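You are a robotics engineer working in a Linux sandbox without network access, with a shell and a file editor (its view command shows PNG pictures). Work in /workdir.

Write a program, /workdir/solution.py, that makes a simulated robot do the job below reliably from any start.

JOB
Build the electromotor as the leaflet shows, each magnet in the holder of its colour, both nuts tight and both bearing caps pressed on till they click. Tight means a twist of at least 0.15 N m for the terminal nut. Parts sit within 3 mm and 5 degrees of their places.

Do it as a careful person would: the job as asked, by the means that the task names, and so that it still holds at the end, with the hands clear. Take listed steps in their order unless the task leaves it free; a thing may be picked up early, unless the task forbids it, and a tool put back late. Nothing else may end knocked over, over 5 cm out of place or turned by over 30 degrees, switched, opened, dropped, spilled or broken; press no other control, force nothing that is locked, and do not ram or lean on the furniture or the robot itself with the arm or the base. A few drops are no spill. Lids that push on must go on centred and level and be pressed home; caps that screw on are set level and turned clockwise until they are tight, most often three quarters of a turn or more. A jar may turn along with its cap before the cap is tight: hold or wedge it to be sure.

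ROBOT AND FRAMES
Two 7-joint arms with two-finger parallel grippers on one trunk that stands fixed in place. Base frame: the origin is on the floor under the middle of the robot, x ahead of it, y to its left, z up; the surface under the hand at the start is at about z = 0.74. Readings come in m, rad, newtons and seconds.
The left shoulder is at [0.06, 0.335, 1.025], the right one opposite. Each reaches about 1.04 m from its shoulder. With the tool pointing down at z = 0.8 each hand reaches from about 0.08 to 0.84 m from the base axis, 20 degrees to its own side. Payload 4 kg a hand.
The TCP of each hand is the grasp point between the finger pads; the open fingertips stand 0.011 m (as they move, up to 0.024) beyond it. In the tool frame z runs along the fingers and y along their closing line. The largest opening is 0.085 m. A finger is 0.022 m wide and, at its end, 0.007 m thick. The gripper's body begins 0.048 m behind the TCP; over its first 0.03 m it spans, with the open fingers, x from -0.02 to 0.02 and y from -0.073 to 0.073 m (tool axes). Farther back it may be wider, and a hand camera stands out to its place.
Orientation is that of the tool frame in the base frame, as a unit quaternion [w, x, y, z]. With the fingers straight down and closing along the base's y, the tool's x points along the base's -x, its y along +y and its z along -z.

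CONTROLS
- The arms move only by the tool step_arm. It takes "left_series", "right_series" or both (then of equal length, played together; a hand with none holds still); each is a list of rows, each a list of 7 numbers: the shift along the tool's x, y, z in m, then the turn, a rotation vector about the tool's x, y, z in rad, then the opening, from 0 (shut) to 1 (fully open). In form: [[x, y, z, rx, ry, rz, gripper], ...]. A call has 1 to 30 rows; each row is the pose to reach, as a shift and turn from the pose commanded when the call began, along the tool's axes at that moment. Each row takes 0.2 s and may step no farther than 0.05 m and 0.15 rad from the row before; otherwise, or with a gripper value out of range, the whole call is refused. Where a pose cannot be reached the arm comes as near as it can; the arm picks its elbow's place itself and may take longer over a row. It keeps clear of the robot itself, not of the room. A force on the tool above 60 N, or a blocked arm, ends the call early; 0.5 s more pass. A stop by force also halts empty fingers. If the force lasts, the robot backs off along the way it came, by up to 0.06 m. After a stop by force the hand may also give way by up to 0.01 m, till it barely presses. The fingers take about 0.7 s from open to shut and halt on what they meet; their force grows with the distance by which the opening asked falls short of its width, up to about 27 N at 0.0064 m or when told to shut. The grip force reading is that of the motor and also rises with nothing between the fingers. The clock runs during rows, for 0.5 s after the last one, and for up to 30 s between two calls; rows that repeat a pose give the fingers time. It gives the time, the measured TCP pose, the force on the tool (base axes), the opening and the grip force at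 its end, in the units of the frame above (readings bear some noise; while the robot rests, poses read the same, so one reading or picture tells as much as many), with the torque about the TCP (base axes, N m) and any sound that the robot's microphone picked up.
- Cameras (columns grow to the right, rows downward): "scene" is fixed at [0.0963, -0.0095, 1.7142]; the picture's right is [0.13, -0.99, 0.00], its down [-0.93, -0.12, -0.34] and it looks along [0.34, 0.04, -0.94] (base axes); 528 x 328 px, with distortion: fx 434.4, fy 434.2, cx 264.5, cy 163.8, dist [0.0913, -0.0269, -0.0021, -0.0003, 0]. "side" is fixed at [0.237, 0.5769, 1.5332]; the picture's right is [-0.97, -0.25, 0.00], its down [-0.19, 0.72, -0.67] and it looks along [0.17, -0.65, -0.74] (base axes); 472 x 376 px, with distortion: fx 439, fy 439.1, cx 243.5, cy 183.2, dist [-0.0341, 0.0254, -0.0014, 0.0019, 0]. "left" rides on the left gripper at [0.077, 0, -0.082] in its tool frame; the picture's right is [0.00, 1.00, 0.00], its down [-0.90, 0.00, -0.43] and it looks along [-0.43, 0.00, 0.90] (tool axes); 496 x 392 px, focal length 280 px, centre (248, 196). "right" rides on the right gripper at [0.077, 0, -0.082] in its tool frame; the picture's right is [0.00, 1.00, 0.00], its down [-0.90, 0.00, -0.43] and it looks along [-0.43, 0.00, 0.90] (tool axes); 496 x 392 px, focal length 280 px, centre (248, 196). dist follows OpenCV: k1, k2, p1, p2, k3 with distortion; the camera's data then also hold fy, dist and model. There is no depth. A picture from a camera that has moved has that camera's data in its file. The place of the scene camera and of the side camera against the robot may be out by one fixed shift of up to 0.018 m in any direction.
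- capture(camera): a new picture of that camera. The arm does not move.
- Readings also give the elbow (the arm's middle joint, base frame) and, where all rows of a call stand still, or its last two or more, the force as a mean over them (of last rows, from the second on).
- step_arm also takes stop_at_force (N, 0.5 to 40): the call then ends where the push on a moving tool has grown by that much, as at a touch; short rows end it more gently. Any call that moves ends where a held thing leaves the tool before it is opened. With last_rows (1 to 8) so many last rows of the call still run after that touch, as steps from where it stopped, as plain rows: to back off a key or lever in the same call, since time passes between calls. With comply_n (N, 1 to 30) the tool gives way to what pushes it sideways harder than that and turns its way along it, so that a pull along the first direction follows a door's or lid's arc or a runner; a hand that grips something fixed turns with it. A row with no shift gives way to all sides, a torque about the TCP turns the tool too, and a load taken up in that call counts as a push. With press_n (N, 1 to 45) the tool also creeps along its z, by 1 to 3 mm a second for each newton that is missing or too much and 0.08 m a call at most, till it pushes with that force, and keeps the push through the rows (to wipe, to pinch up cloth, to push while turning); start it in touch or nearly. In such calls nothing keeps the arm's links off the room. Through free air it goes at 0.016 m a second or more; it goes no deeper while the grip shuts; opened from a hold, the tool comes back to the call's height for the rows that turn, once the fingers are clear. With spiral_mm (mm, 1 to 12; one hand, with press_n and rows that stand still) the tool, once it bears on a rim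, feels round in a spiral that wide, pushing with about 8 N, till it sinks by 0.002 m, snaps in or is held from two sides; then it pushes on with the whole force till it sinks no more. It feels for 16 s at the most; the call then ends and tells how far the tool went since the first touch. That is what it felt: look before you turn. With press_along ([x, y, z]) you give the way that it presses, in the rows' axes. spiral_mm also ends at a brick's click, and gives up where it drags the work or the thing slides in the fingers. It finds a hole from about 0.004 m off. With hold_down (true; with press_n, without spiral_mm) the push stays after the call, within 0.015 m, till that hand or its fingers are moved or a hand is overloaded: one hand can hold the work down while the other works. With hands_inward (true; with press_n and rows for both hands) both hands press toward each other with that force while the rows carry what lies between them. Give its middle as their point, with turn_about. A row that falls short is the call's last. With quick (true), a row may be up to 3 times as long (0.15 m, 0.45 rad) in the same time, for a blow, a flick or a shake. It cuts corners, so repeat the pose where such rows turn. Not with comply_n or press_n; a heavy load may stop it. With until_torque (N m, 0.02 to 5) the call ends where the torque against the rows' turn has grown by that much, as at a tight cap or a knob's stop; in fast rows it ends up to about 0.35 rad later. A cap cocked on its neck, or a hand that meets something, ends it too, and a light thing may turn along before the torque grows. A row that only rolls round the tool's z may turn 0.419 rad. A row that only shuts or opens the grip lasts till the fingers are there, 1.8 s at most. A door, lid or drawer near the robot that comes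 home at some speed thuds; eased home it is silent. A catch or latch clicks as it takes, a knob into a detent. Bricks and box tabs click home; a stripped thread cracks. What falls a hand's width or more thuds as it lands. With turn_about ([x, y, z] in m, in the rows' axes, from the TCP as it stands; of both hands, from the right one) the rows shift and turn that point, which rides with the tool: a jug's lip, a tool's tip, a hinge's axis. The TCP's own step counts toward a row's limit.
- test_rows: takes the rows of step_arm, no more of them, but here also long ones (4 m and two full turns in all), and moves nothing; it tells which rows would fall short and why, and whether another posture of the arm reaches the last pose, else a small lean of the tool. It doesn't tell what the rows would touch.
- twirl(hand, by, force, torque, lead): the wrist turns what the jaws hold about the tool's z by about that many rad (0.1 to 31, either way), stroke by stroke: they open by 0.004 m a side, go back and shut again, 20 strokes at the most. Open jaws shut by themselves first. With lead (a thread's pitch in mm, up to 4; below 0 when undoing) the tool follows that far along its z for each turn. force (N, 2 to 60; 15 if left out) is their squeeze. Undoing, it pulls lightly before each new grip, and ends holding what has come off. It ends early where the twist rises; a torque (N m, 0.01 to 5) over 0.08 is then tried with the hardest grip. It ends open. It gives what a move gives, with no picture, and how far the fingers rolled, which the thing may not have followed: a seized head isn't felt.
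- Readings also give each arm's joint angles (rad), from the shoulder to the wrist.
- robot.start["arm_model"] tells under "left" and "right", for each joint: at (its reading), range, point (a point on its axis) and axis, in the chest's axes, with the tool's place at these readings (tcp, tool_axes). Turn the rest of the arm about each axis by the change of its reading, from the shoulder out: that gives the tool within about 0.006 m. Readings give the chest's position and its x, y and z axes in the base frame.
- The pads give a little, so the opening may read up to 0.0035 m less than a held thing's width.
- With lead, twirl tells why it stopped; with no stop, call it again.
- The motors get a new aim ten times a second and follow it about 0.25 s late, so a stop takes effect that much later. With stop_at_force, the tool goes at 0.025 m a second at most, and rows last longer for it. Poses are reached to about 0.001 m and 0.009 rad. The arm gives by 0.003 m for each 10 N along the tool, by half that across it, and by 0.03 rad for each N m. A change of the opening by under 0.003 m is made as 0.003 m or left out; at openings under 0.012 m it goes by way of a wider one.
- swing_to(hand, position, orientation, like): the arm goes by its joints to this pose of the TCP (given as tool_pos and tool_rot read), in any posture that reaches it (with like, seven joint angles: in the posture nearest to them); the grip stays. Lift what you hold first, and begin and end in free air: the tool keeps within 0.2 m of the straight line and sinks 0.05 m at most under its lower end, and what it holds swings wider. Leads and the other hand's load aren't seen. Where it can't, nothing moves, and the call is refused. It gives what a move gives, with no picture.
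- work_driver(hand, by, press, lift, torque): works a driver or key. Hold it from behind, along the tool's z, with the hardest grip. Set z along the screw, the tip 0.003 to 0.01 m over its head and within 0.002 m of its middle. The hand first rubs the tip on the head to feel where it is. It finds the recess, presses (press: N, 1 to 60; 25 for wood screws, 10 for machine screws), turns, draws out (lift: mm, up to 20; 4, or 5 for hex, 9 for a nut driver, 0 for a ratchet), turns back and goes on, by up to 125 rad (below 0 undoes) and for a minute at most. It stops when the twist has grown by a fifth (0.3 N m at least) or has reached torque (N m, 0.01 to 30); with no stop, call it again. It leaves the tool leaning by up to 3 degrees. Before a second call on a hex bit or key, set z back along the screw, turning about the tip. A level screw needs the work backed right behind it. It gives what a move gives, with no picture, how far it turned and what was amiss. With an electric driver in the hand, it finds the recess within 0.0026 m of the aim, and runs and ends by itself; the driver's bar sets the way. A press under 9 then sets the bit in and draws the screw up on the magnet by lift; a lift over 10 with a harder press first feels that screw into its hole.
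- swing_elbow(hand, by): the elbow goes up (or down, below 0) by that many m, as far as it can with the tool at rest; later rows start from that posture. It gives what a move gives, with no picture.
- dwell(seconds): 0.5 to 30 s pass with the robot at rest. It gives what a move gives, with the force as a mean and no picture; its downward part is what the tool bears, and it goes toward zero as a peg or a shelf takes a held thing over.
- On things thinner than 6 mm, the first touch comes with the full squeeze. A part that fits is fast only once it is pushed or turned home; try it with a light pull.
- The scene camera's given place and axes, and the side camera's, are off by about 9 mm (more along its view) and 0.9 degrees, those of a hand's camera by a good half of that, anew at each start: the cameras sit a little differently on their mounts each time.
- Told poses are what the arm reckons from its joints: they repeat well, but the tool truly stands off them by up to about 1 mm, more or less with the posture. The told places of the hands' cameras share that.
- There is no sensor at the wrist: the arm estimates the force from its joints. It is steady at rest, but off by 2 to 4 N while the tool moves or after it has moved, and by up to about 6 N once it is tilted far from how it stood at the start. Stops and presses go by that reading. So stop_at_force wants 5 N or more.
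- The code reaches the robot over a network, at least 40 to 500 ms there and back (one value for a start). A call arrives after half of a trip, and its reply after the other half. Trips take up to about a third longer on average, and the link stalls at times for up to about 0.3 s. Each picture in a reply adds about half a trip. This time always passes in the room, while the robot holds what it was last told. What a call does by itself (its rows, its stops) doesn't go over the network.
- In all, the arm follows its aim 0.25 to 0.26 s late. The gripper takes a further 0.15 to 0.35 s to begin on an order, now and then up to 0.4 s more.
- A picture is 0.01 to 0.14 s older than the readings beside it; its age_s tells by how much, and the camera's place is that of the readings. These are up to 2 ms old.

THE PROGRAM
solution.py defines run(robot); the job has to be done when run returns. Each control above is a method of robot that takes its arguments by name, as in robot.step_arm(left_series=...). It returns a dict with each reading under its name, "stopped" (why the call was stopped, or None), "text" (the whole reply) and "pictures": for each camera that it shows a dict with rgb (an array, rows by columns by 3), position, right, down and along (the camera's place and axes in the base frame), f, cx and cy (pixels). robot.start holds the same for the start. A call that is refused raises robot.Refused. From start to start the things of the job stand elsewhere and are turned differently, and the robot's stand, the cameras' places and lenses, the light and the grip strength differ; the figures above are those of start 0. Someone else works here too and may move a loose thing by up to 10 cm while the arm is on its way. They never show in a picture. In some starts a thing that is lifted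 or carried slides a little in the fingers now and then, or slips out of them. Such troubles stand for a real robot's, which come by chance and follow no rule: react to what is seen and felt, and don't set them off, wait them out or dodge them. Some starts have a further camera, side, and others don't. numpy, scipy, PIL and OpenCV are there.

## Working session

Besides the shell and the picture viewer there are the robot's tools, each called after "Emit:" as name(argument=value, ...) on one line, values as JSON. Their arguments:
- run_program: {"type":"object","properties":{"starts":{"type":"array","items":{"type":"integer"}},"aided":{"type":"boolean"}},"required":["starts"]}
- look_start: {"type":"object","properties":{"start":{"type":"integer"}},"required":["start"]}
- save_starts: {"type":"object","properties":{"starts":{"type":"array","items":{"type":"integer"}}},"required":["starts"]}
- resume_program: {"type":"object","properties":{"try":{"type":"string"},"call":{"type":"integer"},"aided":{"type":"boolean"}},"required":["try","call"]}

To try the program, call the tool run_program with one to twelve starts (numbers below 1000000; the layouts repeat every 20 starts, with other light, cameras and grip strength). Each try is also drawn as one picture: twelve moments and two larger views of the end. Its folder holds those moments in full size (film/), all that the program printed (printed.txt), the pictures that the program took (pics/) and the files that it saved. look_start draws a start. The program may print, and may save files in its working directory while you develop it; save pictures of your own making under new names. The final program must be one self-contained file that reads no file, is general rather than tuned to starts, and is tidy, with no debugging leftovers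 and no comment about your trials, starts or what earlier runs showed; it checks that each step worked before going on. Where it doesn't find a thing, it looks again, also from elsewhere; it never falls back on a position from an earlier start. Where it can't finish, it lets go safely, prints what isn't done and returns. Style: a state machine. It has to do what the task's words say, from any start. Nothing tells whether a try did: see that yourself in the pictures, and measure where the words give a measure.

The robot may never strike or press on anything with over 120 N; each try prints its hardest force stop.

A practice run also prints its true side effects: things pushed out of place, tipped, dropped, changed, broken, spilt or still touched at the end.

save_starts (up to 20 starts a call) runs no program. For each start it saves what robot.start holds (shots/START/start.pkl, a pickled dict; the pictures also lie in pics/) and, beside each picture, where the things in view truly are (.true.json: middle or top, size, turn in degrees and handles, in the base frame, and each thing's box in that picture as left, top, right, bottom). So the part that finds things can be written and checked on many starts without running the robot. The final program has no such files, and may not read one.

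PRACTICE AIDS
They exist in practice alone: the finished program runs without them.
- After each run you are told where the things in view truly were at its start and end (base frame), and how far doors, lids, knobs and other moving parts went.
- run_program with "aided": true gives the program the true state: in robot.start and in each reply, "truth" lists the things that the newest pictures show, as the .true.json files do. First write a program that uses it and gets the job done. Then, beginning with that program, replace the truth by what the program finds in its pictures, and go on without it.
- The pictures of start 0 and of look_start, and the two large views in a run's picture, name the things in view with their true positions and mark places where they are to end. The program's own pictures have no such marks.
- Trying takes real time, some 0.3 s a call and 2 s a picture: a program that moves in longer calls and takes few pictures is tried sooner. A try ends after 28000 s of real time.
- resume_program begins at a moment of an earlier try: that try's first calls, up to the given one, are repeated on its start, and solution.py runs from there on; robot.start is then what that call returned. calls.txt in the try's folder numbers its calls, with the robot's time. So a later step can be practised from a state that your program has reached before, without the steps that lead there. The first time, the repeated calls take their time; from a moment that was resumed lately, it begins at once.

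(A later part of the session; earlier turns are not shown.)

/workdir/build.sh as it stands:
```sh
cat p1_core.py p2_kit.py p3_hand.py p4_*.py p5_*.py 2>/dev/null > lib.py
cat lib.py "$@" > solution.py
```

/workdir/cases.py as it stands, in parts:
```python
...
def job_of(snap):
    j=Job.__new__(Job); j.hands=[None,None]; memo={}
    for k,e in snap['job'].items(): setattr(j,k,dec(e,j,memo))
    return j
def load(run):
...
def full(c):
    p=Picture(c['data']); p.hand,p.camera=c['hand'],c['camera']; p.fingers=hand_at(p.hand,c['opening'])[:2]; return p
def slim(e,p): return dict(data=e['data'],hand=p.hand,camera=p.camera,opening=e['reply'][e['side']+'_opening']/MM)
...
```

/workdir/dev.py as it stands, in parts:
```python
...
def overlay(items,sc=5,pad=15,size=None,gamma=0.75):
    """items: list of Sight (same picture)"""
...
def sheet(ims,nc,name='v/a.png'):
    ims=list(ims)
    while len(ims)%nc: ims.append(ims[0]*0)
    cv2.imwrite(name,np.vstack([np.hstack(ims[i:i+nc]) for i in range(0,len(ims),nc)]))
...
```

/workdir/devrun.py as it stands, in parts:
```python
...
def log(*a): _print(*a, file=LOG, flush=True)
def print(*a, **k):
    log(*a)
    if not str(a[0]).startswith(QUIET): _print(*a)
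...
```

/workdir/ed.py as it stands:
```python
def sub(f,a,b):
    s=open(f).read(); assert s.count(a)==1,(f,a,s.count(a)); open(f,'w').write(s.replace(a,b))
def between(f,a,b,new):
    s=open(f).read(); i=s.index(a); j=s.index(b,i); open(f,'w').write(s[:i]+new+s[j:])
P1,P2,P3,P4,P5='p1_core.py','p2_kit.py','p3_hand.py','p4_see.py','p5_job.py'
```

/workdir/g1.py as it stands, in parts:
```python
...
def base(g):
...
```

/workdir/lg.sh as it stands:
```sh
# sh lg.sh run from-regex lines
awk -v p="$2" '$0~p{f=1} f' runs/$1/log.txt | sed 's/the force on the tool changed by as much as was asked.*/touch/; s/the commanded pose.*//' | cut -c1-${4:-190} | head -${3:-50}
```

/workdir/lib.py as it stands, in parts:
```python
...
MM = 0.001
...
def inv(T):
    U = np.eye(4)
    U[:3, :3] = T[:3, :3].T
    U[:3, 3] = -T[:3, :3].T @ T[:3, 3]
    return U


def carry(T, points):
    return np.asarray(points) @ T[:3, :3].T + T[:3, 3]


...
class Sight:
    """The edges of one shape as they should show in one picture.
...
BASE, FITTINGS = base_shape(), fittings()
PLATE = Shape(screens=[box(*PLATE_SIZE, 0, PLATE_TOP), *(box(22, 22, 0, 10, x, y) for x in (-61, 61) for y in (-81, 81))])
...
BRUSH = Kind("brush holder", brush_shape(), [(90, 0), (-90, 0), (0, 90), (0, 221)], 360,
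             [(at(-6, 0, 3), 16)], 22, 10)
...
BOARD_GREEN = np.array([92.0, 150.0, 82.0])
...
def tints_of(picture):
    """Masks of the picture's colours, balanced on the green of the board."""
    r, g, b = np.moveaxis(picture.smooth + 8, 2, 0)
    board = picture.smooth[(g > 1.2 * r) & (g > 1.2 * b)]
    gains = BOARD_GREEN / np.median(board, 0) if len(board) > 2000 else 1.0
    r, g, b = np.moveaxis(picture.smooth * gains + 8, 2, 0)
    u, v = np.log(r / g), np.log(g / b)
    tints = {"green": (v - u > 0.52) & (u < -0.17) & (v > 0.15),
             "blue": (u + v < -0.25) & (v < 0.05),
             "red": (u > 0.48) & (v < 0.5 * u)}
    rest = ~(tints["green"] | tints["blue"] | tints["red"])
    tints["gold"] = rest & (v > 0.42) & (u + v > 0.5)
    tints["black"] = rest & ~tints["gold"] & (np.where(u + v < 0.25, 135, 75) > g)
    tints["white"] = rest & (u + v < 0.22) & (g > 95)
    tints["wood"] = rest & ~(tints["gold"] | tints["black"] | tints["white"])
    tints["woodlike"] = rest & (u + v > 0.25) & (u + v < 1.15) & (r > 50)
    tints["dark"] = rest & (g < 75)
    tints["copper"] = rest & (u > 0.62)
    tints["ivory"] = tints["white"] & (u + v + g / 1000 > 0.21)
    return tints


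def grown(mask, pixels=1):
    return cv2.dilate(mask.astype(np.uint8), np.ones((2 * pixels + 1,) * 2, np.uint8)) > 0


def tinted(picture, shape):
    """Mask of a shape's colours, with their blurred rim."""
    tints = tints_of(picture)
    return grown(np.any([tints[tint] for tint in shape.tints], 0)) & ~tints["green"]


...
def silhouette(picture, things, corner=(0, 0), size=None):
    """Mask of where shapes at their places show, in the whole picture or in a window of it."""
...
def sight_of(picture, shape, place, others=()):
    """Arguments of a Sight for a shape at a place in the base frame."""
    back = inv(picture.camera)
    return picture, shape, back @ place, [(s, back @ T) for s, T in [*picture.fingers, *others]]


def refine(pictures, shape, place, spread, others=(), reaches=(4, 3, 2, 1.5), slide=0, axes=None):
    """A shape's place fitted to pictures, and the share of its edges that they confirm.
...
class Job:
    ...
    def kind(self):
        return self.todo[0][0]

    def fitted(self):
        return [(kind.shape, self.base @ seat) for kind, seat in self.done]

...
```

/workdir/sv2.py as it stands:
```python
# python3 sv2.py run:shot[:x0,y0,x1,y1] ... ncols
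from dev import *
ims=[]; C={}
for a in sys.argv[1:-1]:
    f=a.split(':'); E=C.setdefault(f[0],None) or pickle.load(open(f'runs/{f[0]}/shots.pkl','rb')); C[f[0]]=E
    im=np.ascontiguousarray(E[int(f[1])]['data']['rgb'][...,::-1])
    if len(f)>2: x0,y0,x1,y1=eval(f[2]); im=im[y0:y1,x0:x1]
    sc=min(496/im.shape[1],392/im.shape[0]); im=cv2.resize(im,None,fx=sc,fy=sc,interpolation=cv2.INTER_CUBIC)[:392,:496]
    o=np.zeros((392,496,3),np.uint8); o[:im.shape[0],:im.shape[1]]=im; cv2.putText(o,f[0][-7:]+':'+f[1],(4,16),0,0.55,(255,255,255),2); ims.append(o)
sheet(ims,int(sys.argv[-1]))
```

Emit:
run_program(starts=[40,43,46,49,51,56,57,58], aided=true)

```text
start 40: the program ran to its end; ended at 983 s after 445 calls; force stops 0; side effects: none; picture: runs/029_start40/film.png
truly, at the start (base frame, m): bearing post middle [0.34, 0.27, 0.789], turned -90.0 degrees; bearing post middle [0.34, 0.205, 0.789], turned -90.0 degrees; wound armature middle [0.51, -0.173, 0.787], turned 0.0 degrees; red magnet block middle [0.49, 0.275, 0.785], turned -90.0 degrees; blue magnet block middle [0.49, 0.2, 0.785], turned -90.0 degrees; brush holder middle [0.394, -0.115, 0.79], turned -90.0 degrees; brush holder middle [0.394, -0.17, 0.79], turned -90.0 degrees; bearing cap middle [0.41, 0.27, 0.772], turned -90.0 degrees; bearing cap middle [0.41, 0.205, 0.772], turned -90.0 degrees; terminal nut middle [0.33, -0.23, 0.772], turned -90.0 degrees; terminal nut middle [0.395, -0.23, 0.772], turned -90.0 degrees; motor base middle [0.42, 0.035, 0.786], turned -90.0 degrees; electromotor board middle [0.425, 0.025, 0.765], turned -90.0 degrees; electromotor leaflet middle [0.727, -0.065, 0.873], turned -97.0 degrees
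truly, at the end (base frame, m): bearing post middle [0.421, 0.09, 0.805], turned -90.0 degrees; bearing post middle [0.421, -0.023, 0.805], turned -90.0 degrees; wound armature middle [0.421, 0.037, 0.819], turned 0.0 degrees; red magnet block middle [0.395, 0.045, 0.815], turned -90.0 degrees; blue magnet block middle [0.447, 0.045, 0.815], turned -90.0 degrees; brush holder middle [0.451, -0.003, 0.806], turned 90.0 degrees; brush holder middle [0.39, -0.003, 0.806], turned -89.0 degrees; bearing cap middle [0.421, 0.09, 0.832], turned -90.0 degrees; bearing cap middle [0.421, -0.023, 0.832], turned -90.0 degrees; terminal nut middle [0.464, -0.003, 0.8], turned -161.0 degrees; terminal nut middle [0.376, -0.003, 0.8], turned -120.0 degrees; motor base middle [0.421, 0.035, 0.786], turned -90.0 degrees; electromotor board middle [0.425, 0.025, 0.765], turned -90.0 degrees; electromotor leaflet middle [0.727, -0.065, 0.873], turned -97.0 degrees
robot time 983.0 real 713 calls 445

start 43: the program ran to its end; ended at 903 s after 381 calls; force stops 0; side effects: none; picture: runs/029_start43/film.png
truly, at the start (base frame, m): bearing post middle [0.34, 0.27, 0.789], turned -90.0 degrees; bearing post middle [0.34, 0.205, 0.789], turned -90.0 degrees; wound armature middle [0.51, -0.173, 0.787], turned 0.0 degrees; red magnet block middle [0.49, 0.275, 0.785], turned -90.0 degrees; blue magnet block middle [0.49, 0.2, 0.785], turned -90.0 degrees; brush holder middle [0.394, -0.115, 0.79], turned -90.0 degrees; brush holder middle [0.394, -0.17, 0.79], turned -90.0 degrees; bearing cap middle [0.41, 0.27, 0.772], turned -90.0 degrees; bearing cap middle [0.41, 0.205, 0.772], turned -90.0 degrees; terminal nut middle [0.33, -0.23, 0.772],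 turned -90.0 degrees; terminal nut middle [0.395, -0.23, 0.772], turned -90.0 degrees; motor base middle [0.42, 0.035, 0.786], turned -90.0 degrees; electromotor board middle [0.425, 0.025, 0.765], turned -90.0 degrees; electromotor leaflet middle [0.732, 0.142, 0.873], turned -101.0 degrees
truly, at the end (base frame, m): bearing post middle [0.421, 0.089, 0.805], turned -90.0 degrees; bearing post middle [0.421, -0.024, 0.805], turned -90.0 degrees; wound armature middle [0.421, 0.036, 0.819], turned 0.0 degrees; red magnet block middle [0.395, 0.044, 0.815], turned -90.0 degrees; blue magnet block middle [0.446, 0.045, 0.815], turned -90.0 degrees; brush holder middle [0.39, -0.004, 0.806], turned -90.0 degrees; brush holder middle [0.451, -0.003, 0.806], turned 90.0 degrees; bearing cap middle [0.421, 0.089, 0.832], turned -90.0 degrees; bearing cap middle [0.421, -0.024, 0.832], turned -90.0 degrees; terminal nut middle [0.465, -0.003, 0.8], turned -179.0 degrees; terminal nut middle [0.377, -0.004, 0.8], turned -123.0 degrees; motor base middle [0.42, 0.034, 0.786], turned -90.0 degrees; electromotor board middle [0.425, 0.025, 0.765], turned -90.0 degrees; electromotor leaflet middle [0.732, 0.142, 0.873], turned -101.0 degrees
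robot time 902.4 real 618 calls 381

start 46: the program ran to its end; ended at 856 s after 367 calls; force stops 0; side effects: none; picture: runs/029_start46/film.png
truly, at the start (base frame, m): bearing post middle [0.34, 0.27, 0.789], turned -90.0 degrees; bearing post middle [0.34, 0.205, 0.789], turned -90.0 degrees; wound armature middle [0.51, -0.173, 0.787], turned 0.0 degrees; red magnet block middle [0.49, 0.275, 0.785], turned -90.0 degrees; blue magnet block middle [0.49, 0.2, 0.785], turned -90.0 degrees; brush holder middle [0.394, -0.115, 0.79], turned -90.0 degrees; brush holder middle [0.394, -0.17, 0.79], turned -90.0 degrees; bearing cap middle [0.41, 0.27, 0.772], turned -90.0 degrees; bearing cap middle [0.41, 0.205, 0.772], turned -90.0 degrees; terminal nut middle [0.33, -0.23, 0.772], turned -90.0 degrees; terminal nut middle [0.395, -0.23, 0.772], turned -90.0 degrees; electromotor leaflet middle [0.7, 0.084, 0.873], turned -91.0 degrees; motor base middle [0.42, 0.035, 0.786], turned -90.0 degrees; electromotor board middle [0.425, 0.025, 0.765], turned -90.0 degrees
truly, at the end (base frame, m): bearing post middle [0.42, 0.09, 0.805], turned -90.0 degrees; bearing post middle [0.42, -0.023, 0.805], turned -90.0 degrees; wound armature middle [0.42, 0.037, 0.819], turned 0.0 degrees; red magnet block middle [0.394, 0.045, 0.815], turned -90.0 degrees; blue magnet block middle [0.446, 0.045, 0.815], turned -90.0 degrees; brush holder middle [0.39, -0.003, 0.806], turned -89.0 degrees; brush holder middle [0.45, -0.002, 0.806], turned 91.0 degrees; bearing cap middle [0.42, 0.09, 0.832], turned -90.0 degrees; bearing cap middle [0.42, -0.023, 0.832], turned -90.0 degrees; terminal nut middle [0.464, -0.003, 0.8], turned 179.0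 degrees; terminal nut middle [0.376, -0.003, 0.8], turned -119.0 degrees; motor base middle [0.42, 0.035, 0.786], turned -90.0 degrees; electromotor board middle [0.425, 0.025, 0.765], turned -90.0 degrees; electromotor leaflet middle [0.7, 0.084, 0.873], turned -91.0 degrees
robot time 855.6 real 605 calls 367

start 49: the program ran to its end; ended at 1522 s after 631 calls; force stops 0; side effects: dcm magnet red on the floor; picture: runs/029_start49/film.png
truly, at the start (base frame, m): bearing post middle [0.39, 0.27, 0.789], turned -90.0 degrees; bearing post middle [0.39, 0.205, 0.789], turned -90.0 degrees; wound armature middle [0.56, -0.173, 0.787], turned 0.0 degrees; red magnet block middle [0.54, 0.275, 0.785], turned -90.0 degrees; blue magnet block middle [0.54, 0.2, 0.785], turned -90.0 degrees; brush holder middle [0.444, -0.115, 0.79], turned -90.0 degrees; brush holder middle [0.444, -0.17, 0.79], turned -90.0 degrees; bearing cap middle [0.46, 0.27, 0.772], turned -90.0 degrees; bearing cap middle [0.46, 0.205, 0.772], turned -90.0 degrees; terminal nut middle [0.38, -0.23, 0.772], turned -90.0 degrees; terminal nut middle [0.445, -0.23, 0.772], turned -90.0 degrees; motor base middle [0.47, 0.035, 0.786], turned -90.0 degrees; electromotor board middle [0.475, 0.025, 0.765], turned -90.0 degrees; electromotor leaflet middle [0.764, 0.112, 0.873], turned -90.0 degrees
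truly, at the end (base frame, m): bearing post middle [0.47, 0.09, 0.805], turned -90.0 degrees; bearing post middle [0.471, -0.023, 0.805], turned -90.0 degrees; wound armature middle [0.47, 0.036, 0.819], turned 0.0 degrees; red magnet block middle [0.276, -0.008, 0.005], turned 79.0 degrees; blue magnet block middle [0.54, 0.2, 0.785], turned -91.0 degrees; brush holder middle [0.44, -0.004, 0.806], turned -89.0 degrees; brush holder middle [0.5, -0.003, 0.806], turned 91.0 degrees; bearing cap middle [0.47, 0.09, 0.832], turned 90.0 degrees; bearing cap middle [0.471, -0.023, 0.832], turned -90.0 degrees; terminal nut middle [0.514, -0.003, 0.8], turned -176.0 degrees; terminal nut middle [0.426, -0.003, 0.8], turned -116.0 degrees; motor base middle [0.47, 0.035, 0.786], turned -90.0 degrees; electromotor board middle [0.475, 0.025, 0.765], turned -90.0 degrees; electromotor leaflet middle [0.764, 0.112, 0.873], turned -90.0 degrees
no red magnet is to be found
not done: red magnet
not done: blue magnet
robot time 1521.6 real 958 calls 631

start 51: the program ran to its end; ended at 1484 s after 726 calls; force stops 0; side effects: none; picture: runs/029_start51/film.png
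truly, at the start (base frame, m): bearing post middle [0.34, 0.32, 0.789], turned -90.0 degrees; bearing post middle [0.34, 0.255, 0.789], turned -90.0 degrees; wound armature middle [0.51, -0.123, 0.787], turned 0.0 degrees; red magnet block middle [0.49, 0.325, 0.785], turned -90.0 degrees; blue magnet block middle [0.49, 0.25, 0.785], turned -90.0 degrees; brush holder middle [0.394, -0.065, 0.79], turned -90.0 degrees; brush holder middle [0.394, -0.12, 0.79], turned -90.0 degrees; bearing cap middle [0.41, 0.32, 0.772], turned -90.0 degrees; bearing cap middle [0.41, 0.255, 0.772], turned -90.0 degrees; terminal nut middle [0.33, -0.18, 0.772], turned -90.0 degrees; terminal nut middle [0.395, -0.18, 0.772], turned -90.0 degrees; motor base middle [0.42, 0.085, 0.786], turned -90.0 degrees; electromotor board middle [0.425, 0.075, 0.765], turned -90.0 degrees; electromotor leaflet middle [0.72, 0.045, 0.873], turned -94.0 degrees
truly, at the end (base frame, m): bearing post middle [0.42, 0.139, 0.805], turned -90.0 degrees; bearing post middle [0.42, 0.027, 0.805], turned -90.0 degrees; wound armature middle [0.42, 0.087, 0.819], turned 0.0 degrees; red magnet block middle [0.394, 0.095, 0.815], turned 90.0 degrees; blue magnet block middle [0.446, 0.095, 0.815], turned -90.0 degrees; brush holder middle [0.39, 0.047, 0.806], turned -90.0 degrees; brush holder middle [0.451, 0.047, 0.806], turned 90.0 degrees; bearing cap middle [0.42, 0.027, 0.832], turned 90.0 degrees; bearing cap middle [0.42, 0.139, 0.832], turned -90.0 degrees; terminal nut middle [0.464, 0.047, 0.8], turned 147.0 degrees; terminal nut middle [0.376, 0.047, 0.8], turned 54.0 degrees; motor base middle [0.42, 0.085, 0.786], turned -90.0 degrees; electromotor board middle [0.425, 0.075, 0.765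], turned -90.0 degrees; electromotor leaflet middle [0.72, 0.045, 0.873], turned -94.0 degrees
robot time 1483.8 real 1031 calls 726

start 56: the program ran to its end; ended at 233 s after 149 calls; force stops 0; side effects: dcm post is still touched; dcm brush is still touched; picture: runs/029_start56/film.png
truly, at the start (base frame, m): bearing post middle [0.34, 0.27, 0.789], turned -90.0 degrees; bearing post middle [0.34, 0.205, 0.789], turned -90.0 degrees; wound armature middle [0.51, -0.173, 0.787], turned 0.0 degrees; red magnet block middle [0.49, 0.275, 0.785], turned -90.0 degrees; blue magnet block middle [0.49, 0.2, 0.785], turned -90.0 degrees; brush holder middle [0.394, -0.115, 0.79], turned -90.0 degrees; brush holder middle [0.394, -0.17, 0.79], turned -90.0 degrees; bearing cap middle [0.41, 0.27, 0.772], turned -90.0 degrees; bearing cap middle [0.41, 0.205, 0.772], turned -90.0 degrees; terminal nut middle [0.33, -0.23, 0.772], turned -90.0 degrees; terminal nut middle [0.395, -0.23, 0.772], turned -90.0 degrees; motor base middle [0.42, 0.035, 0.786], turned -90.0 degrees; electromotor board middle [0.425, 0.025, 0.765], turned -90.0 degrees; electromotor leaflet middle [0.748, 0.043, 0.873], turned -108.0 degrees
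truly, at the end (base frame, m): bearing post middle [0.34, 0.27, 0.789], turned -90.0 degrees; bearing post middle [0.413, -0.095, 0.811], turned -54.0 degrees; wound armature middle [0.51, -0.173, 0.787], turned 0.0 degrees; red magnet block middle [0.49, 0.275, 0.785], turned -90.0 degrees; blue magnet block middle [0.49, 0.2, 0.785], turned -90.0 degrees; brush holder middle [0.391, -0.118, 0.79], turned -92.0 degrees; brush holder middle [0.394, -0.17, 0.79], turned -90.0 degrees; bearing cap middle [0.41, 0.27, 0.772], turned -90.0 degrees; bearing cap middle [0.41, 0.205, 0.772], turned -90.0 degrees; terminal nut middle [0.33, -0.23, 0.772], turned -90.0 degrees; terminal nut middle [0.395, -0.23, 0.772], turned -90.0 degrees; motor base middle [0.42, 0.035, 0.786], turned -90.0 degrees; electromotor board middle [0.425, 0.025, 0.765], turned -90.0 degrees; electromotor leaflet middle [0.748, 0.043, 0.873], turned -108.0 degrees
not done: bearing post
not done: bearing post
not done: brush holder
not done: brush holder
not done: terminal nut
not done: terminal nut
not done: armature
not done: bearing cap
not done: bearing cap
not done: red magnet
not done: blue magnet
robot time 233.1 real 188 calls 149

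start 57: the program ran to its end; ended at 1043 s after 433 calls; force stops 0; side effects: none; picture: runs/029_start57/film.png
truly, at the start (base frame, m): bearing post middle [0.39, 0.37, 0.789], turned -90.0 degrees; bearing post middle [0.39, 0.305, 0.789], turned -90.0 degrees; wound armature middle [0.56, -0.073, 0.787], turned 0.0 degrees; red magnet block middle [0.54, 0.375, 0.785], turned -90.0 degrees; blue magnet block middle [0.54, 0.3, 0.785], turned -90.0 degrees; brush holder middle [0.444, -0.015, 0.79], turned -90.0 degrees; brush holder middle [0.444, -0.07, 0.79], turned -90.0 degrees; bearing cap middle [0.46, 0.37, 0.772], turned -90.0 degrees; bearing cap middle [0.46, 0.305, 0.772], turned -90.0 degrees; terminal nut middle [0.38, -0.13, 0.772], turned -90.0 degrees; terminal nut middle [0.445, -0.13, 0.772], turned -90.0 degrees; motor base middle [0.47, 0.135, 0.786], turned -90.0 degrees; electromotor board middle [0.475, 0.125, 0.765], turned -90.0 degrees
truly, at the end (base frame, m): bearing post middle [0.47, 0.19, 0.805], turned -91.0 degrees; bearing post middle [0.47, 0.077, 0.805], turned -90.0 degrees; wound armature middle [0.56, -0.073, 0.787], turned 0.0 degrees; red magnet block middle [0.54, 0.375, 0.785], turned -90.0 degrees; blue magnet block middle [0.54, 0.3, 0.785], turned -90.0 degrees; brush holder middle [0.44, 0.098, 0.806], turned -91.0 degrees; brush holder middle [0.5, 0.098, 0.806], turned 90.0 degrees; bearing cap middle [0.46, 0.37, 0.772], turned -90.0 degrees; bearing cap middle [0.46, 0.305, 0.772], turned -90.0 degrees; terminal nut middle [0.612, 0.145, 0.772], turned 28.0 degrees; terminal nut middle [0.426, 0.098, 0.8], turned -119.0 degrees; motor base middle [0.47, 0.135, 0.786],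 turned -90.0 degrees; electromotor board middle [0.475, 0.125, 0.765], turned -90.0 degrees; electromotor leaflet middle [0.79, 0.217, 0.873], turned -106.0 degrees
no terminal nut is to be found
not done: terminal nut
not done: armature
not done: bearing cap
not done: bearing cap
not done: red magnet
not done: blue magnet
robot time 1042.5 real 679 calls 433

start 58: the program ran to its end; ended at 545 s after 265 calls; force stops 0; side effects: none; picture: runs/029_start58/film.png
truly, at the start (base frame, m): bearing post middle [0.34, 0.17, 0.789], turned -90.0 degrees; bearing post middle [0.34, 0.105, 0.789], turned -90.0 degrees; wound armature middle [0.51, -0.273, 0.787], turned 0.0 degrees; red magnet block middle [0.49, 0.175, 0.785], turned -90.0 degrees; blue magnet block middle [0.49, 0.1, 0.785], turned -90.0 degrees; brush holder middle [0.394, -0.215, 0.79], turned -90.0 degrees; brush holder middle [0.394, -0.27, 0.79], turned -90.0 degrees; bearing cap middle [0.41, 0.17, 0.772], turned -90.0 degrees; bearing cap middle [0.41, 0.105, 0.772], turned -90.0 degrees; terminal nut middle [0.33, -0.33, 0.772], turned -90.0 degrees; terminal nut middle [0.395, -0.33, 0.772], turned -90.0 degrees; motor base middle [0.42, -0.065, 0.786], turned -90.0 degrees; electromotor board middle [0.425, -0.075, 0.765], turned -90.0 degrees; electromotor leaflet middle [0.716, -0.155, 0.873], turned -88.0 degrees
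truly, at the end (base frame, m): bearing post middle [0.42, -0.01, 0.805], turned -90.0 degrees; bearing post middle [0.42, -0.123, 0.805], turned -91.0 degrees; wound armature middle [0.51, -0.273, 0.787], turned 0.0 degrees; red magnet block middle [0.49, 0.175, 0.785], turned -90.0 degrees; blue magnet block middle [0.49, 0.1, 0.785], turned -90.0 degrees; brush holder middle [0.39, -0.103, 0.806], turned -90.0 degrees; brush holder middle [0.432, -0.095, 0.806], turned 54.0 degrees; bearing cap middle [0.41, 0.17, 0.772], turned -90.0 degrees; bearing cap middle [0.41, 0.105, 0.772], turned -90.0 degrees; terminal nut middle [0.33, -0.33, 0.772], turned -90.0 degrees; terminal nut middle [0.395, -0.33, 0.772], turned -90.0 degrees; motor base middle [0.42, -0.065, 0.786], turned -90.0 degrees; electromotor board middle [0.425, -0.075, 0.765], turned -90.0 degrees; electromotor leaflet middle [0.716, -0.155, 0.873], turned -88.0 degrees
no brush holder is to be found
not done: brush holder
not done: terminal nut
not done: terminal nut
not done: armature
not done: bearing cap
not done: bearing cap
not done: red magnet
not done: blue magnet
robot time 545.3 real 419 calls 265
```

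```bash
cd /workdir && python3 an2.py 029
```

```text
029_start40
   brush holder @59 AGL<transit>!SE{[-27 -205 24] 0 s0.78}GLI(the brush holder does not go into its seat)!LI(the brush holder does not go into its seat)!LIR
   brush holder @117 E{[-68 -75 39] 90 s0.73}p0GDE{[-6 -189 23] 90 s0.68}p1GDE{[-70 -190 24] 0 s0.77}GLIR
   bearing cap @301 AGL<transit>!SE{[-10 54 69] 36 s0.84}p1GDE{[-38 159 8] 0 s0.93}GLICR
   bearing cap @369 AGL<seat>!SE{[0 55 69] 0 s0.77}GICR
029_start43
   brush holder @58 AGL<lift>!SE{[-27 -148 25] 0 s0.79}GLIR
   terminal nut @112 AGL<transit>!SE{[-30 -185 6] 0 s0.92}GLIwTR
   terminal nut @181 AGL<transit>!SE{[-39 -192 6] 0 s0.91}GLIwTR
   armature @248 AGL<seat>!SE{[-0 -1 59] 3 s0.65}GIR
   bearing cap @302 AGL<transit>!SE{[-6 206 7] 0 s0.91}GLICR
029_start46
   bearing post @0 AGL<transit>!SE{[-58 104 24] 0 s0.93}GLIR
   brush holder @78 AGL<lift>!SE{[-27 -150 25] 0 s0.79}GLIR
   brush holder @115 AGL<transit>!SE{[-8 -143 24] 0 s0.78}GLIR
   bearing cap @291 AGL<seat>!SE{[-0 55 69] 0 s0.81}GICR
029_start49
   bearing post @0 AGL<transit>!SE{[-16 -22 25] 92 s0.87}p0GDE{[-70 160 6] 90 s0.92}p1GDE{[-71 159 24] 0 s0.91}GLIR
   brush holder @130 AGL<transit>!SE{[-29 -126 25] 0 s0.78}GLIR
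   brush holder @167 AGL<transit>!SE{[21 -126 8] 90 s0.57}p1GDE{[-36 -191 26] 0 s0.78}GLIR
   terminal nut @230 AGL<lift>!SE{[-27 -265 8] 0 s0.84}GLIwTR
   armature @344 AGL<transit>!SE{[29 2 53] 19 s0.26}{[-0 -2 52] 5 s0.05}SSSE{[34 -6 58] 7 s0.37}{[42 -31 62] 10 s0.67}p1GDE{[-70 190 19] 0 s0.81}GLIR
   bearing cap @442 E{[-0 -58 67] 10 s0.00}AGLICR
   bearing cap @469 AGL<transit>!SE{[40 153 7] 0 s0.97}GLICR
   red magnet @507 AGL<seat>!SSSSSS ##no red magnet is to be found
029_start51
   bearing post @0 AGL<lift>!SE{[-80 170 24] 0 s0.92}GLIR
   brush holder @81 AGL<transit>!SE{[-35 -121 8] 90 s0.75}p0GDE{[-67 -128 8] 90 s0.76}p1GDE{[-38 -129 24] 0 s0.80}GLIR
   brush holder @169 AGL<lift>!SE{[-19 -207 25] 0 s0.79}GLIR
   terminal nut @207 AGL<lift>!SE{[-32 -232 8] 180 s0.87}p0GD(the right arm was stopped: stopped in row 5 (rig)!SE{[-22 -244 7] 180 s0.88}p0GDE{[-79 -196 12] 90 s0.89}p1GDE{[-70 -190 7] 0 s0.92}GLIwTR
   terminal nut @349 AGL<transit>!SE{[-41 -180 7] 0 s0.91}GLIwTR
   armature @416 AGL<transit>!SE{[8 -19 71] 2 s0.70}GLIR
   bearing cap @456 AGL<transit>!SE{[-12 208 8] 180 s0.89}p0GDE{[-69 159 10] 90 s0.82}p1GDE{[-8 237 8] 0 s0.88}GLICR
   bearing cap @553 E{[-69 250 7] 0 s0.87}GL<seat>!SE{[0 55 68] 0 s0.82}GICR
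   red magnet @593 AGL<transit>!SE{[-15 112 6] 90 s0.79}p0GDE{[-70 220 7] 90 s0.77}p0GDE{[-69 220 7] 90 s0.94}p1GDE{[-69 251 21] 0 s0.83}GLIR
029_start56
   bearing post @0 AGL<seat>!SE{[62 -61 22] 90 s0.95}p0GD(the right hand met something on its way)!D(the right hand met something on its way)!D(the right hand met something on its way)!D(the right hand met something on its way)!D(the right hand met something on its way)!D(the right hand met something on its way)!D(the right hand met something on i
029_start57
   bearing post @42 AGL<lift>!SE{[-120 228 12] 90 s0.90}p0GDE{[-70 160 12] 90 s0.92}p1GDE{[-70 191 24] 0 s0.95}GLIR
   brush holder @138 AGL<seat>!SE{[-16 -25 49] 40 s0.90}p1G(the right arm can't reach its goal)!E{[-16 -25 48] 40 s0.92}p1GDE{[-69 -160 25] 0 s0.75}GLIR
   terminal nut @240 AGL<transit>!SE{[-35 -193 7] 0 s0.88}GLIwTR
   terminal nut @309 AGL<seat>!SSSSSS ##no terminal nut is to be found
029_start58
   bearing post @42 AGL<lift>!SE{[-79 235 24] 0 s0.92}GLIR
   brush holder @94 AGL<seat>!SE{[7 -29 46] 16 s0.82}p1G(the brush holder is not between the fingers)!E{[31 -38 37] 0 s0.21}SE{[-167 -163 124] 92 s0.10}SE{[-18 46 43] 74 s0.17}SE{[13 -54 150] 149 s0.07}SE{[30 -38 41] 0 s0.00}SE{[32 -39 41] 7 s0.00} ##no brush holder is to be found
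```

```bash
cd /workdir && sh lg.sh 029_start56 "DROP" 75 210 | grep -v "truth\|seen" ; tail -22 runs/029_start56/log.txt | cut -c1-200 | head -12
```

```text
DROP bearing post seat 0.59 [  0. -59.  73.]
trouble: injected drop
recover call 40 t=65.5 bearing post left [  0.1 -58.  121.2   6.8   2.  179.3] open 0.0 wrist -47
choose call 41 t=66.5 bearing post left [  0.1 -58.  121.2   6.8   2.  179.3] open 0.0 wrist -47
search call 41 t=66.5 bearing post left [  0.1 -58.  121.2   6.8   2.  179.3] open 0.0 wrist -47
   [43 shot 15]
choose call 43 t=68.0 bearing post left [   0.2  -57.9  200.3   -0.5    0.  -180. ] open 85.1 wrist -49
examine call 44 t=73.2 bearing post right [  24.5 -270.7  219.5   -0.1   -0.3  179.8] open 85.1 wrist -20
   [46 shot 16]
   [49 shot 17]
   [51 shot 18]
     solved [ 62. -61.  22.] from [ 62. -61.  22.] tilt 90 s0.95
plan call 51 t=88.2 bearing post right [  61.8  -61.2  121.3    0.    -0.2 -143.7] open 85.1 wrist -18
   [52 test] every row is in reach
     pinch 9.0 width 24.0 tilt 20 cam 0.34 side 0.00 put up 0 tilt 20 5.2s
grasp call 52 t=88.2 bearing post right [  61.8  -61.2  121.3    0.    -0.2 -143.7] open 85.1 wrist -18
   [56 shot 19]
     refine grasp part moved [-0.13  0.19  0.03 -0.    0.04 -0.  ] 0.98
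     refine grasp part moved [-0.15  0.32  0.41 -0.04  0.11 -0.3 ] 0.98
   [58 shot 20]
     refine grasp part moved [ 0.11  0.   -0.   -0.    0.03 -0.  ] 0.98
set_down call 58 t=104.8 bearing post right [ 63.9 -61.8  43.6  27.6  -5.5 155.9] open 23.9 wrist -55
   [61 shot 21]
     in hand [-0.05 -0.04  0.03] [-0.15  0.09 -0.04] 0.68
   [62 test] every row is in reach
   [65 step_arm t=115.6] stopped in row 3 (right hand): touch
trouble: the right hand met something on its way
recover call 65 t=115.6 bearing post right [  -4.6 -129.3   69.2  -31.2    0.3 -177.1] open 23.9 wrist -38
set_down call 66 t=116.7 bearing post right [  -4.5 -129.4   69.2  -31.2    0.3 -177.2] open 23.9 wrist -38
   [69 shot 22]
     in hand [-0.11 -0.04  0.12] [-0.32  0.25 -0.01] 0.7
   [70 test] every row is in reach
   [72 step_arm t=125.5] stopped in row 3 (right hand): touch
trouble: the right hand met something on its way
recover call 72 t=125.5 bearing post right [  -4.7 -129.5   68.9  -31.1    0.5 -177.3] open 23.9 wrist -38
set_down call 73 t=126.5 bearing post right [  -4.6 -129.4   68.8  -31.1    0.3 -177.3] open 23.9 wrist -38
   [76 shot 23]
     in hand [-0.14 -0.04  0.12] [-0.28  0.23 -0.01] 0.72
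   [77 test] every row is in reach
   [79 step_arm t=135.1] stopped in row 2 (right hand): touch
trouble: the right hand met something on its way
recover call 79 t=135.1 bearing post right [  -3.8 -129.9   68.8   31.4   -0.2  177. ] open 23.9 wrist -39
set_down call 80 t=136.2 bearing post right [  -3.8 -130.2   68.9   31.4   -0.2  177. ] open 23.9 wrist -38
   [83 shot 24]
     in hand [-0.19 -0.03  0.17] [-0.23  0.3  -0.04] 0.68
   [84 test] every row is in reach
   [86 step_arm t=144.8] stopped in row 2 (right hand): touch
trouble: the right hand met something on its way
recover call 86 t=144.8 bearing post right [  -4.2 -129.6   68.8   31.2   -0.5  177.2] open 23.9 wrist -37
set_down call 87 t=145.9 bearing post right [  -4.  -129.6   68.9   31.2   -0.5  177.2] open 23.9 wrist -37
   [90 shot 25]
     in hand [-0.16 -0.02  0.12] [-0.09  0.13 -0.03] 0.75
   [91 test] every row is in reach
   [93 step_arm t=154.6] stopped in row 3 (right hand): touch
trouble: the right hand met something on its way
recover call 93 t=154.6 bearing post right [  -3.7 -129.4   68.7  -31.1   -0.2 -177.2] open 23.9 wrist -36
set_down call 94 t=155.7 bearing post right [  -4.4 -130.2   68.9  -31.1   -0.  -177.2] open 23.9 wrist -36
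   [97 shot 26]
     in hand [-0.18 -0.02  0.12] [-0.02  0.14 -0.04] 0.72
   [98 test] every row is in reach
   [100 step_arm t=164.3] stopped in row 3 (right hand): touch
trouble: the right hand met something on its way
recover call 100 t=164.3 bearing post right [  -4.1 -129.8   68.4   31.4   -0.2  177.2] open 23.9 wrist -35
set_down call 101 t=165.4 bearing post right [  -4.2 -129.6   68.4   31.4   -0.2  177.2] open 23.9 wrist -35
   [104 shot 27]
     in hand [-0.2  -0.02  0.13] [ 0.    0.14 -0.06] 0.71
   [105 test] every row is in reach
     in hand [-0.26 -0.02  0.1 ] [-0.08  0.05 -0.01] 0.69
   [140 test] every row is in reach
   [142 step_arm t=223.1] stopped in row 3 (right hand): the force on the tool changed by as much as was asked; the commanded pose now lies on the row's line, as far along as the tool got
trouble: the right hand met something on its way
finish call 142 t=223.1 bearing post right [  -4.2 -130.3   67.8   31.8   -0.2  177.1] open 23.9 wrist -32
set_down call 143 t=224.2 bearing post right [  -4.2 -130.1   67.8   31.8   -0.2  177.1] open 23.9 wrist -32
   [146 shot 33]
     in hand [-0.23 -0.02  0.03] [ 0.04  0.1  -0.05] 0.7
   [147 test] every row is in reach
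   [149 step_arm t=233.1] stopped in row 3 (right hand): the force on the tool changed by as much as was asked; the commanded pose now lies on the row's line, as far along as the tool got
trouble: the right hand met something on its way
not done: bearing post
```

View /workdir/runs/029_start56/film.png

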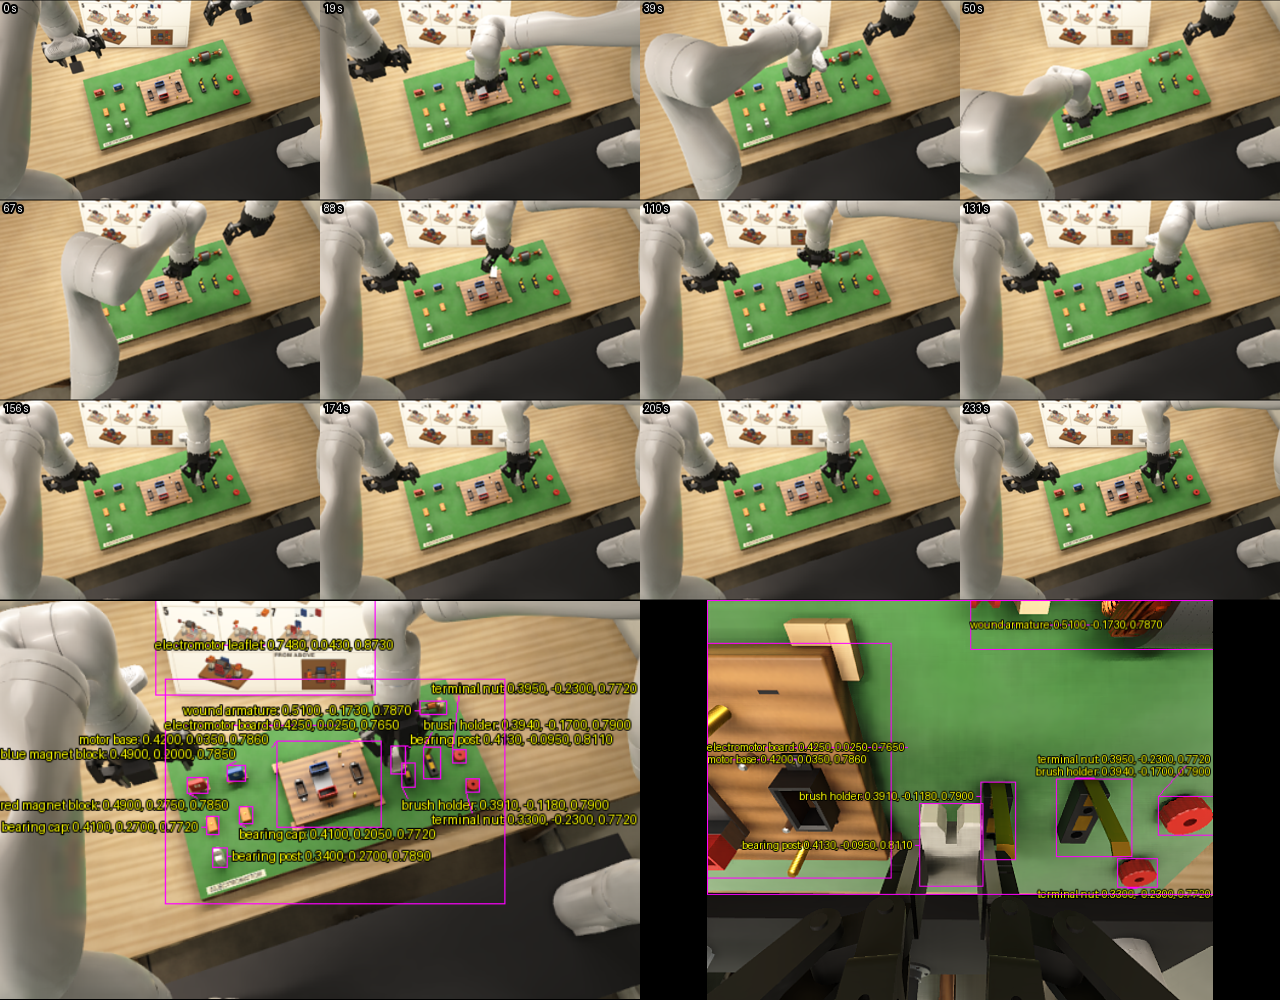

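```bash
cd /workdir && grep -n "seen\|shot" runs/029_start56/log.txt | cut -c1-250 | sed -n 10,30p; python3 - <<'EOF'
from cases import *
E,P=load('runs/029_start56')
for n in 15,16,18,19,21:
    j=job_of(E[n]['job']); print(n,[(p.kind.name[-6:],(carry(inv(j.base),p.middle)/MM).round().astype(int).tolist(),round(float(p.score),2)) for p in j.loose if p.middle[1]<j.base[1,3]])
EOF
python3 sv2.py 029_start56:15 029_start56:18 2
```

```text
13:   [20 shot 8]
14:   [22 shot 9]
15:   [24 shot 10]
17:   [26 shot 11]
18:     seen g post t0 [-80, 170, 24] 180 s0.84; ng cap t0 [-10, 170, 7] 1 s0.87; ng cap t0 [-10, 235, 7] -180 s0.89; magnet t0 [70, 165, 20] 1 s0.70; magnet t0 [70, 240, 20] 1 s0.59; g post t0 [-80, 235, 24] 180 s0.63
21:   [28 shot 12]
22:     seen ng cap t0 [-10, 235, 7] -0 s0.93; ng cap t0 [-10, 170, 7] -0 s0.88; g post t0 [-80, 170, 24] 180 s0.89; g post t0 [-80, 235, 24] 180 s0.87
24:   [31 shot 13]
27:   [34 shot 14]
35:   [43 shot 15]
37:     seen g post t90 [62, -61, 22] 68 s0.75; ng cap t0 [-10, 170, 7] 180 s0.89; al nut t0 [-90, -265, 7] 15 s0.89; holder t0 [-26, -150, 25] 0 s0.54; holder t0 [-26, -205, 25] 1 s0.51; al nut t0 [-25, -265, 7] -0 s0.90
40:   [46 shot 16]
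42:   [49 shot 17]
44:   [51 shot 18]
46:     seen g post t90 [62, -61, 22] 68 s0.78; holder t0 [-26, -205, 25] 1 s0.56; al nut t0 [-89, -265, 7] 15 s0.85; mature t0 [90, -211, 22] -0 s0.72
52:   [56 shot 19]
56:   [58 shot 20]
60:   [61 shot 21]
67:   [69 shot 22]
74:   [76 shot 23]
81:   [83 shot 24]
15 [('mature', [90, -210, 22], 0.63), ('holder', [-25, -151, 25], 0.57), ('holder', [-25, -206, 25], 0.57), ('al nut', [-24, -265, 7], 0.84), ('al nut', [-89, -265, 7], 0.84)]
16 [('mature', [90, -210, 22], 0.63), ('g post', [62, -61, 22], 0.75), ('holder', [-26, -150, 25], 0.54), ('holder', [-26, -205, 25], 0.51), ('al nut', [-25, -265, 7], 0.9), ('al nut', [-90, -265, 7], 0.89)]
18 [('mature', [90, -210, 22], 0.63), ('g post', [62, -61, 22], 0.75), ('holder', [-26, -150, 25], 0.54), ('holder', [-26, -205, 25], 0.51), ('al nut', [-25, -265, 7], 0.9), ('al nut', [-90, -265, 7], 0.89)]
19 [('g post', [62, -61, 22], 0.95), ('mature', [90, -211, 22], 0.72), ('holder', [-26, -205, 25], 0.56), ('al nut', [-25, -265, 7], 0.9), ('al nut', [-89, -265, 7], 0.85)]
21 [('mature', [90, -211, 22], 0.72), ('holder', [-26, -205, 25], 0.56), ('al nut', [-25, -265, 7], 0.9), ('al nut', [-89, -265, 7], 0.85)]
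```

View /workdir/v/a.png

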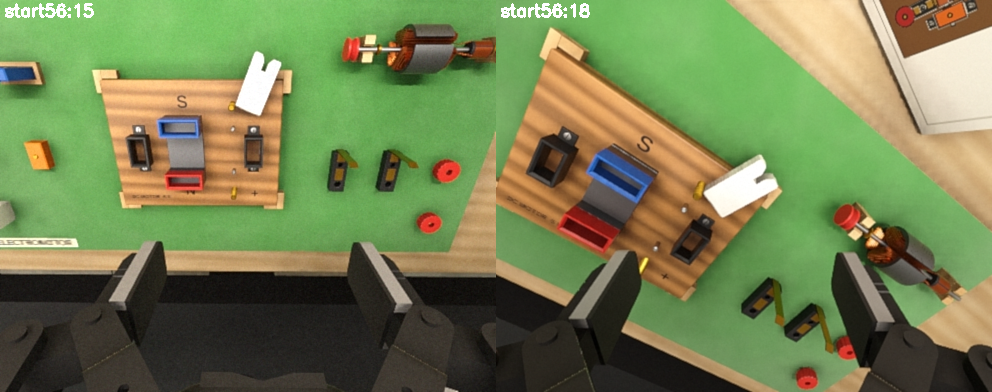

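```bash
cd /workdir && cat > t31.py <<'EOF'
from cases import *
run,n=sys.argv[1],int(sys.argv[2])
E,P=load('runs/'+run); j=job_of(E[n]['job']); p=full(slim(E[n],P[n])); ims=[]
for q in j.loose:
    if q.kind is BRUSH:
        known=[(BASE,j.base),*j.fitted()]
        place,sup=refine([p],*q.solid,(3,3,0,0,0,6),known,slide=4)
        area=silhouette(p,[(q.kind.shape,place)])&~silhouette(p,p.fingers)
        print(round(sup,2),tinted(p,q.kind.shape)[area].mean().round(2),{k:round(float(v[area].mean()),2) for k,v in tints_of(p).items() if v[area].mean()>0.03})
        ims.append(overlay([Sight(*sight_of(p,q.kind.shape,place,known))],size=(500,500)))
sheet(ims,2)
EOF
python3 t31.py 029_start56 18
```

```text
0.89 0.53 {'green': 0.47, 'gold': 0.26, 'black': 0.26, 'woodlike': 0.13, 'dark': 0.41}
0.89 0.64 {'green': 0.36, 'gold': 0.36, 'black': 0.27, 'woodlike': 0.19, 'dark': 0.41}
```

View /workdir/v/a.png

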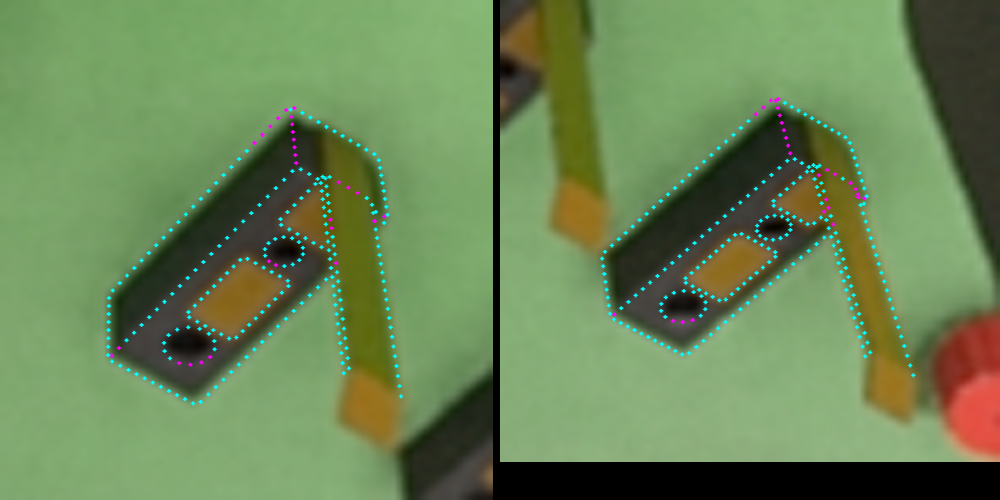

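```bash
cd /workdir && cat > t32.py <<'EOF'
from cases import *
import glob
A=[];B=[];Sh=[]
for run in sorted(glob.glob('runs/029_*'))+sorted(glob.glob('runs/027_*')):
    E,PP=load(run); k=0
    for i,s in enumerate(E[:70]):
        if i<7 or s['job']['job']['base'][1] is None: continue
        j=job_of(s['job'])
        if j.held is not None or i%2: continue
        p=full(slim(s,PP[i])); t=tints_of(p)
        r,g,b=np.moveaxis(p.smooth+8,2,0); board=p.smooth[(g>1.2*r)&(g>1.2*b)]
        if len(board)<2000: continue
        r,g,b=np.moveaxis(p.smooth*BOARD_GREEN/np.median(board,0)+8,2,0); F=np.stack([g,np.log(r/g),np.log(g/b)],-1)
        fin=grown(silhouette(p,p.fingers),3)
        br=[]
        for q in j.loose:
            if q.kind is BRUSH and q.upright:
                pl,sup=refine([p],*q.solid,(3,3,0,0,0,6),[(BASE,j.base)],slide=4)
                if sup>0.75: br.append((q.kind.shape,pl))
        if not br: continue
        sil=silhouette(p,br)
        A.append(F[~grown(~sil,1)&~fin&t['green']]); k+=1
        al=silhouette(p,[*br,*(q.solid for q in j.loose),(PLATE,j.base),(BASE,j.base),*j.fitted(),*j.stands])
        B.append(F[grown(al,10)&~grown(al,2)&~fin&t['green']][::3])
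A=np.vstack(A);B=np.vstack(B); print(len(A),len(B))
ge=[0,20,25,30,35,40,50,60,80,100,300]; ve=[0,0.4,0.6,0.8,1.0,1.2,1.5,5]
for X in A,B:
    print((np.histogram2d(X[:,0],X[:,2],[ge,ve])[0].T/len(X)*1000).round().astype(int))
EOF
python3 t32.py
```

```text
136686 602946
[[  0   3  43  89  43  17   8  11   5   4]
 [  0   3  26  46  38  22  12  13   5  14]
 [  0   1   5  11  12  18  11  10   4   3]
 [  0   0   1   2   2   4   4  12  14   4]
 [  0   0   0   0   1   1   2  11  33  10]
 [  0   0   0   0   0   0   1  20  78   7]
 [  0   0   0   0   0   0   1  20 274  20]]
[[  0   0   0   0   0   0   0   0   1  47]
 [  0   1   0   1   1   5   6  17  32 567]
 [  0   0   0   0   0   2   4  17  38 258]
 [  0   0   0   0   0   0   0   0   0   0]
 [  0   0   0   0   0   0   0   0   0   0]
 [  0   0   0   0   0   0   0   0   0   0]
 [  0   0   0   0   0   0   0   0   0   0]]
```

```bash
cd /workdir && cat t11.py | head -30 && python3 t11.py 024 | tail -12 && python3 - <<'EOF'
from ed import *
sub(P4,'"green": (v - u > 0.52) & (u < -0.17) & (v > 0.15),','"green": (v - u > 0.52) & (u < -0.17) & (v > 0.15) & (v < 0.85) & (g > 45),')
EOF
sh build.sh && python3 t11.py 024 | tail -12
```

```text
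# finder on all shots where note_parts ran; compare with truth
from cases import *
import time
n=bad=0;t=time.time();sc={k:[] for k in KINDS}
for run in sorted(sum([glob.glob('runs/'+a+'*') for a in sys.argv[1:]],[])):
    L=open(f'{run}/log.txt').read().split('\n'); E,P=load(run)
    for i,l in enumerate(L):
        m=re.search(r'shot (\d+)',L[i-1])
        if ' seen ' in l and m:
            k=int(m[1]); p=full(slim(E[k],P[k])); j=job_of(E[k]['job'])
            for f in without_doubles(find_parts(p,KINDS,j.base,[*j.fitted(),*j.stands])):
                ts=[t for t in E[k]['truth'] if WORD.get(f.kind.name,f.kind.name) in t['name']]
                d=min([apart(np.array(t['centre']),f.middle) for t in ts],default=99); n+=1
                if d>5 or not f.upright: bad+=1; print(run[-7:],k,f.kind.name[-8:],'t%.0f'%(tilt_of(f.place)/DEG),(carry(inv(j.base),f.middle)*1e3).round(),'d%.0f'%d,round(f.score,2))
                else: sc[f.kind].append(f.score)
print(n,bad,time.time()-t)
for k in KINDS: print(k.name,len(sc[k]),np.percentile(sc[k],[0,10,50]),end='; ')
start20 11 h holder t0 [ 68. 238.  25.] d399 0.53
start20 11 ing post t0 [-75. 236.  24.] d6 0.46
start20 47 inal nut t90 [ 76. 237.  12.] d277 0.34
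161 3 46.63141393661499
bearing post 19 [0.63 0.66 0.85]; brush holder 20 [0.53 0.58 0.63]; terminal nut 41 [0.51 0.86 0.93]; armature 8 [0.46 0.51 0.61]; bearing cap 36 [0.76 0.88 0.91]; red magnet 14 [0.3 0.5 0.7]; blue magnet 20 [0.63 0.64 0.72]; start20 11 h holder t0 [ 68. 238.  25.] d399 0.52
start20 11 ing post t0 [-75. 236.  24.] d6 0.46
start20 47 inal nut t90 [ 76. 237.  12.] d277 0.34
161 3 46.748549461364746
bearing post 19 [0.63 0.66 0.85]; brush holder 20 [0.72 0.73 0.77]; terminal nut 41 [0.51 0.86 0.93]; armature 8 [0.46 0.46 0.61]; bearing cap 36 [0.76 0.88 0.91]; red magnet 14 [0.3 0.5 0.7]; blue magnet 20 [0.63 0.64 0.72]; 
```

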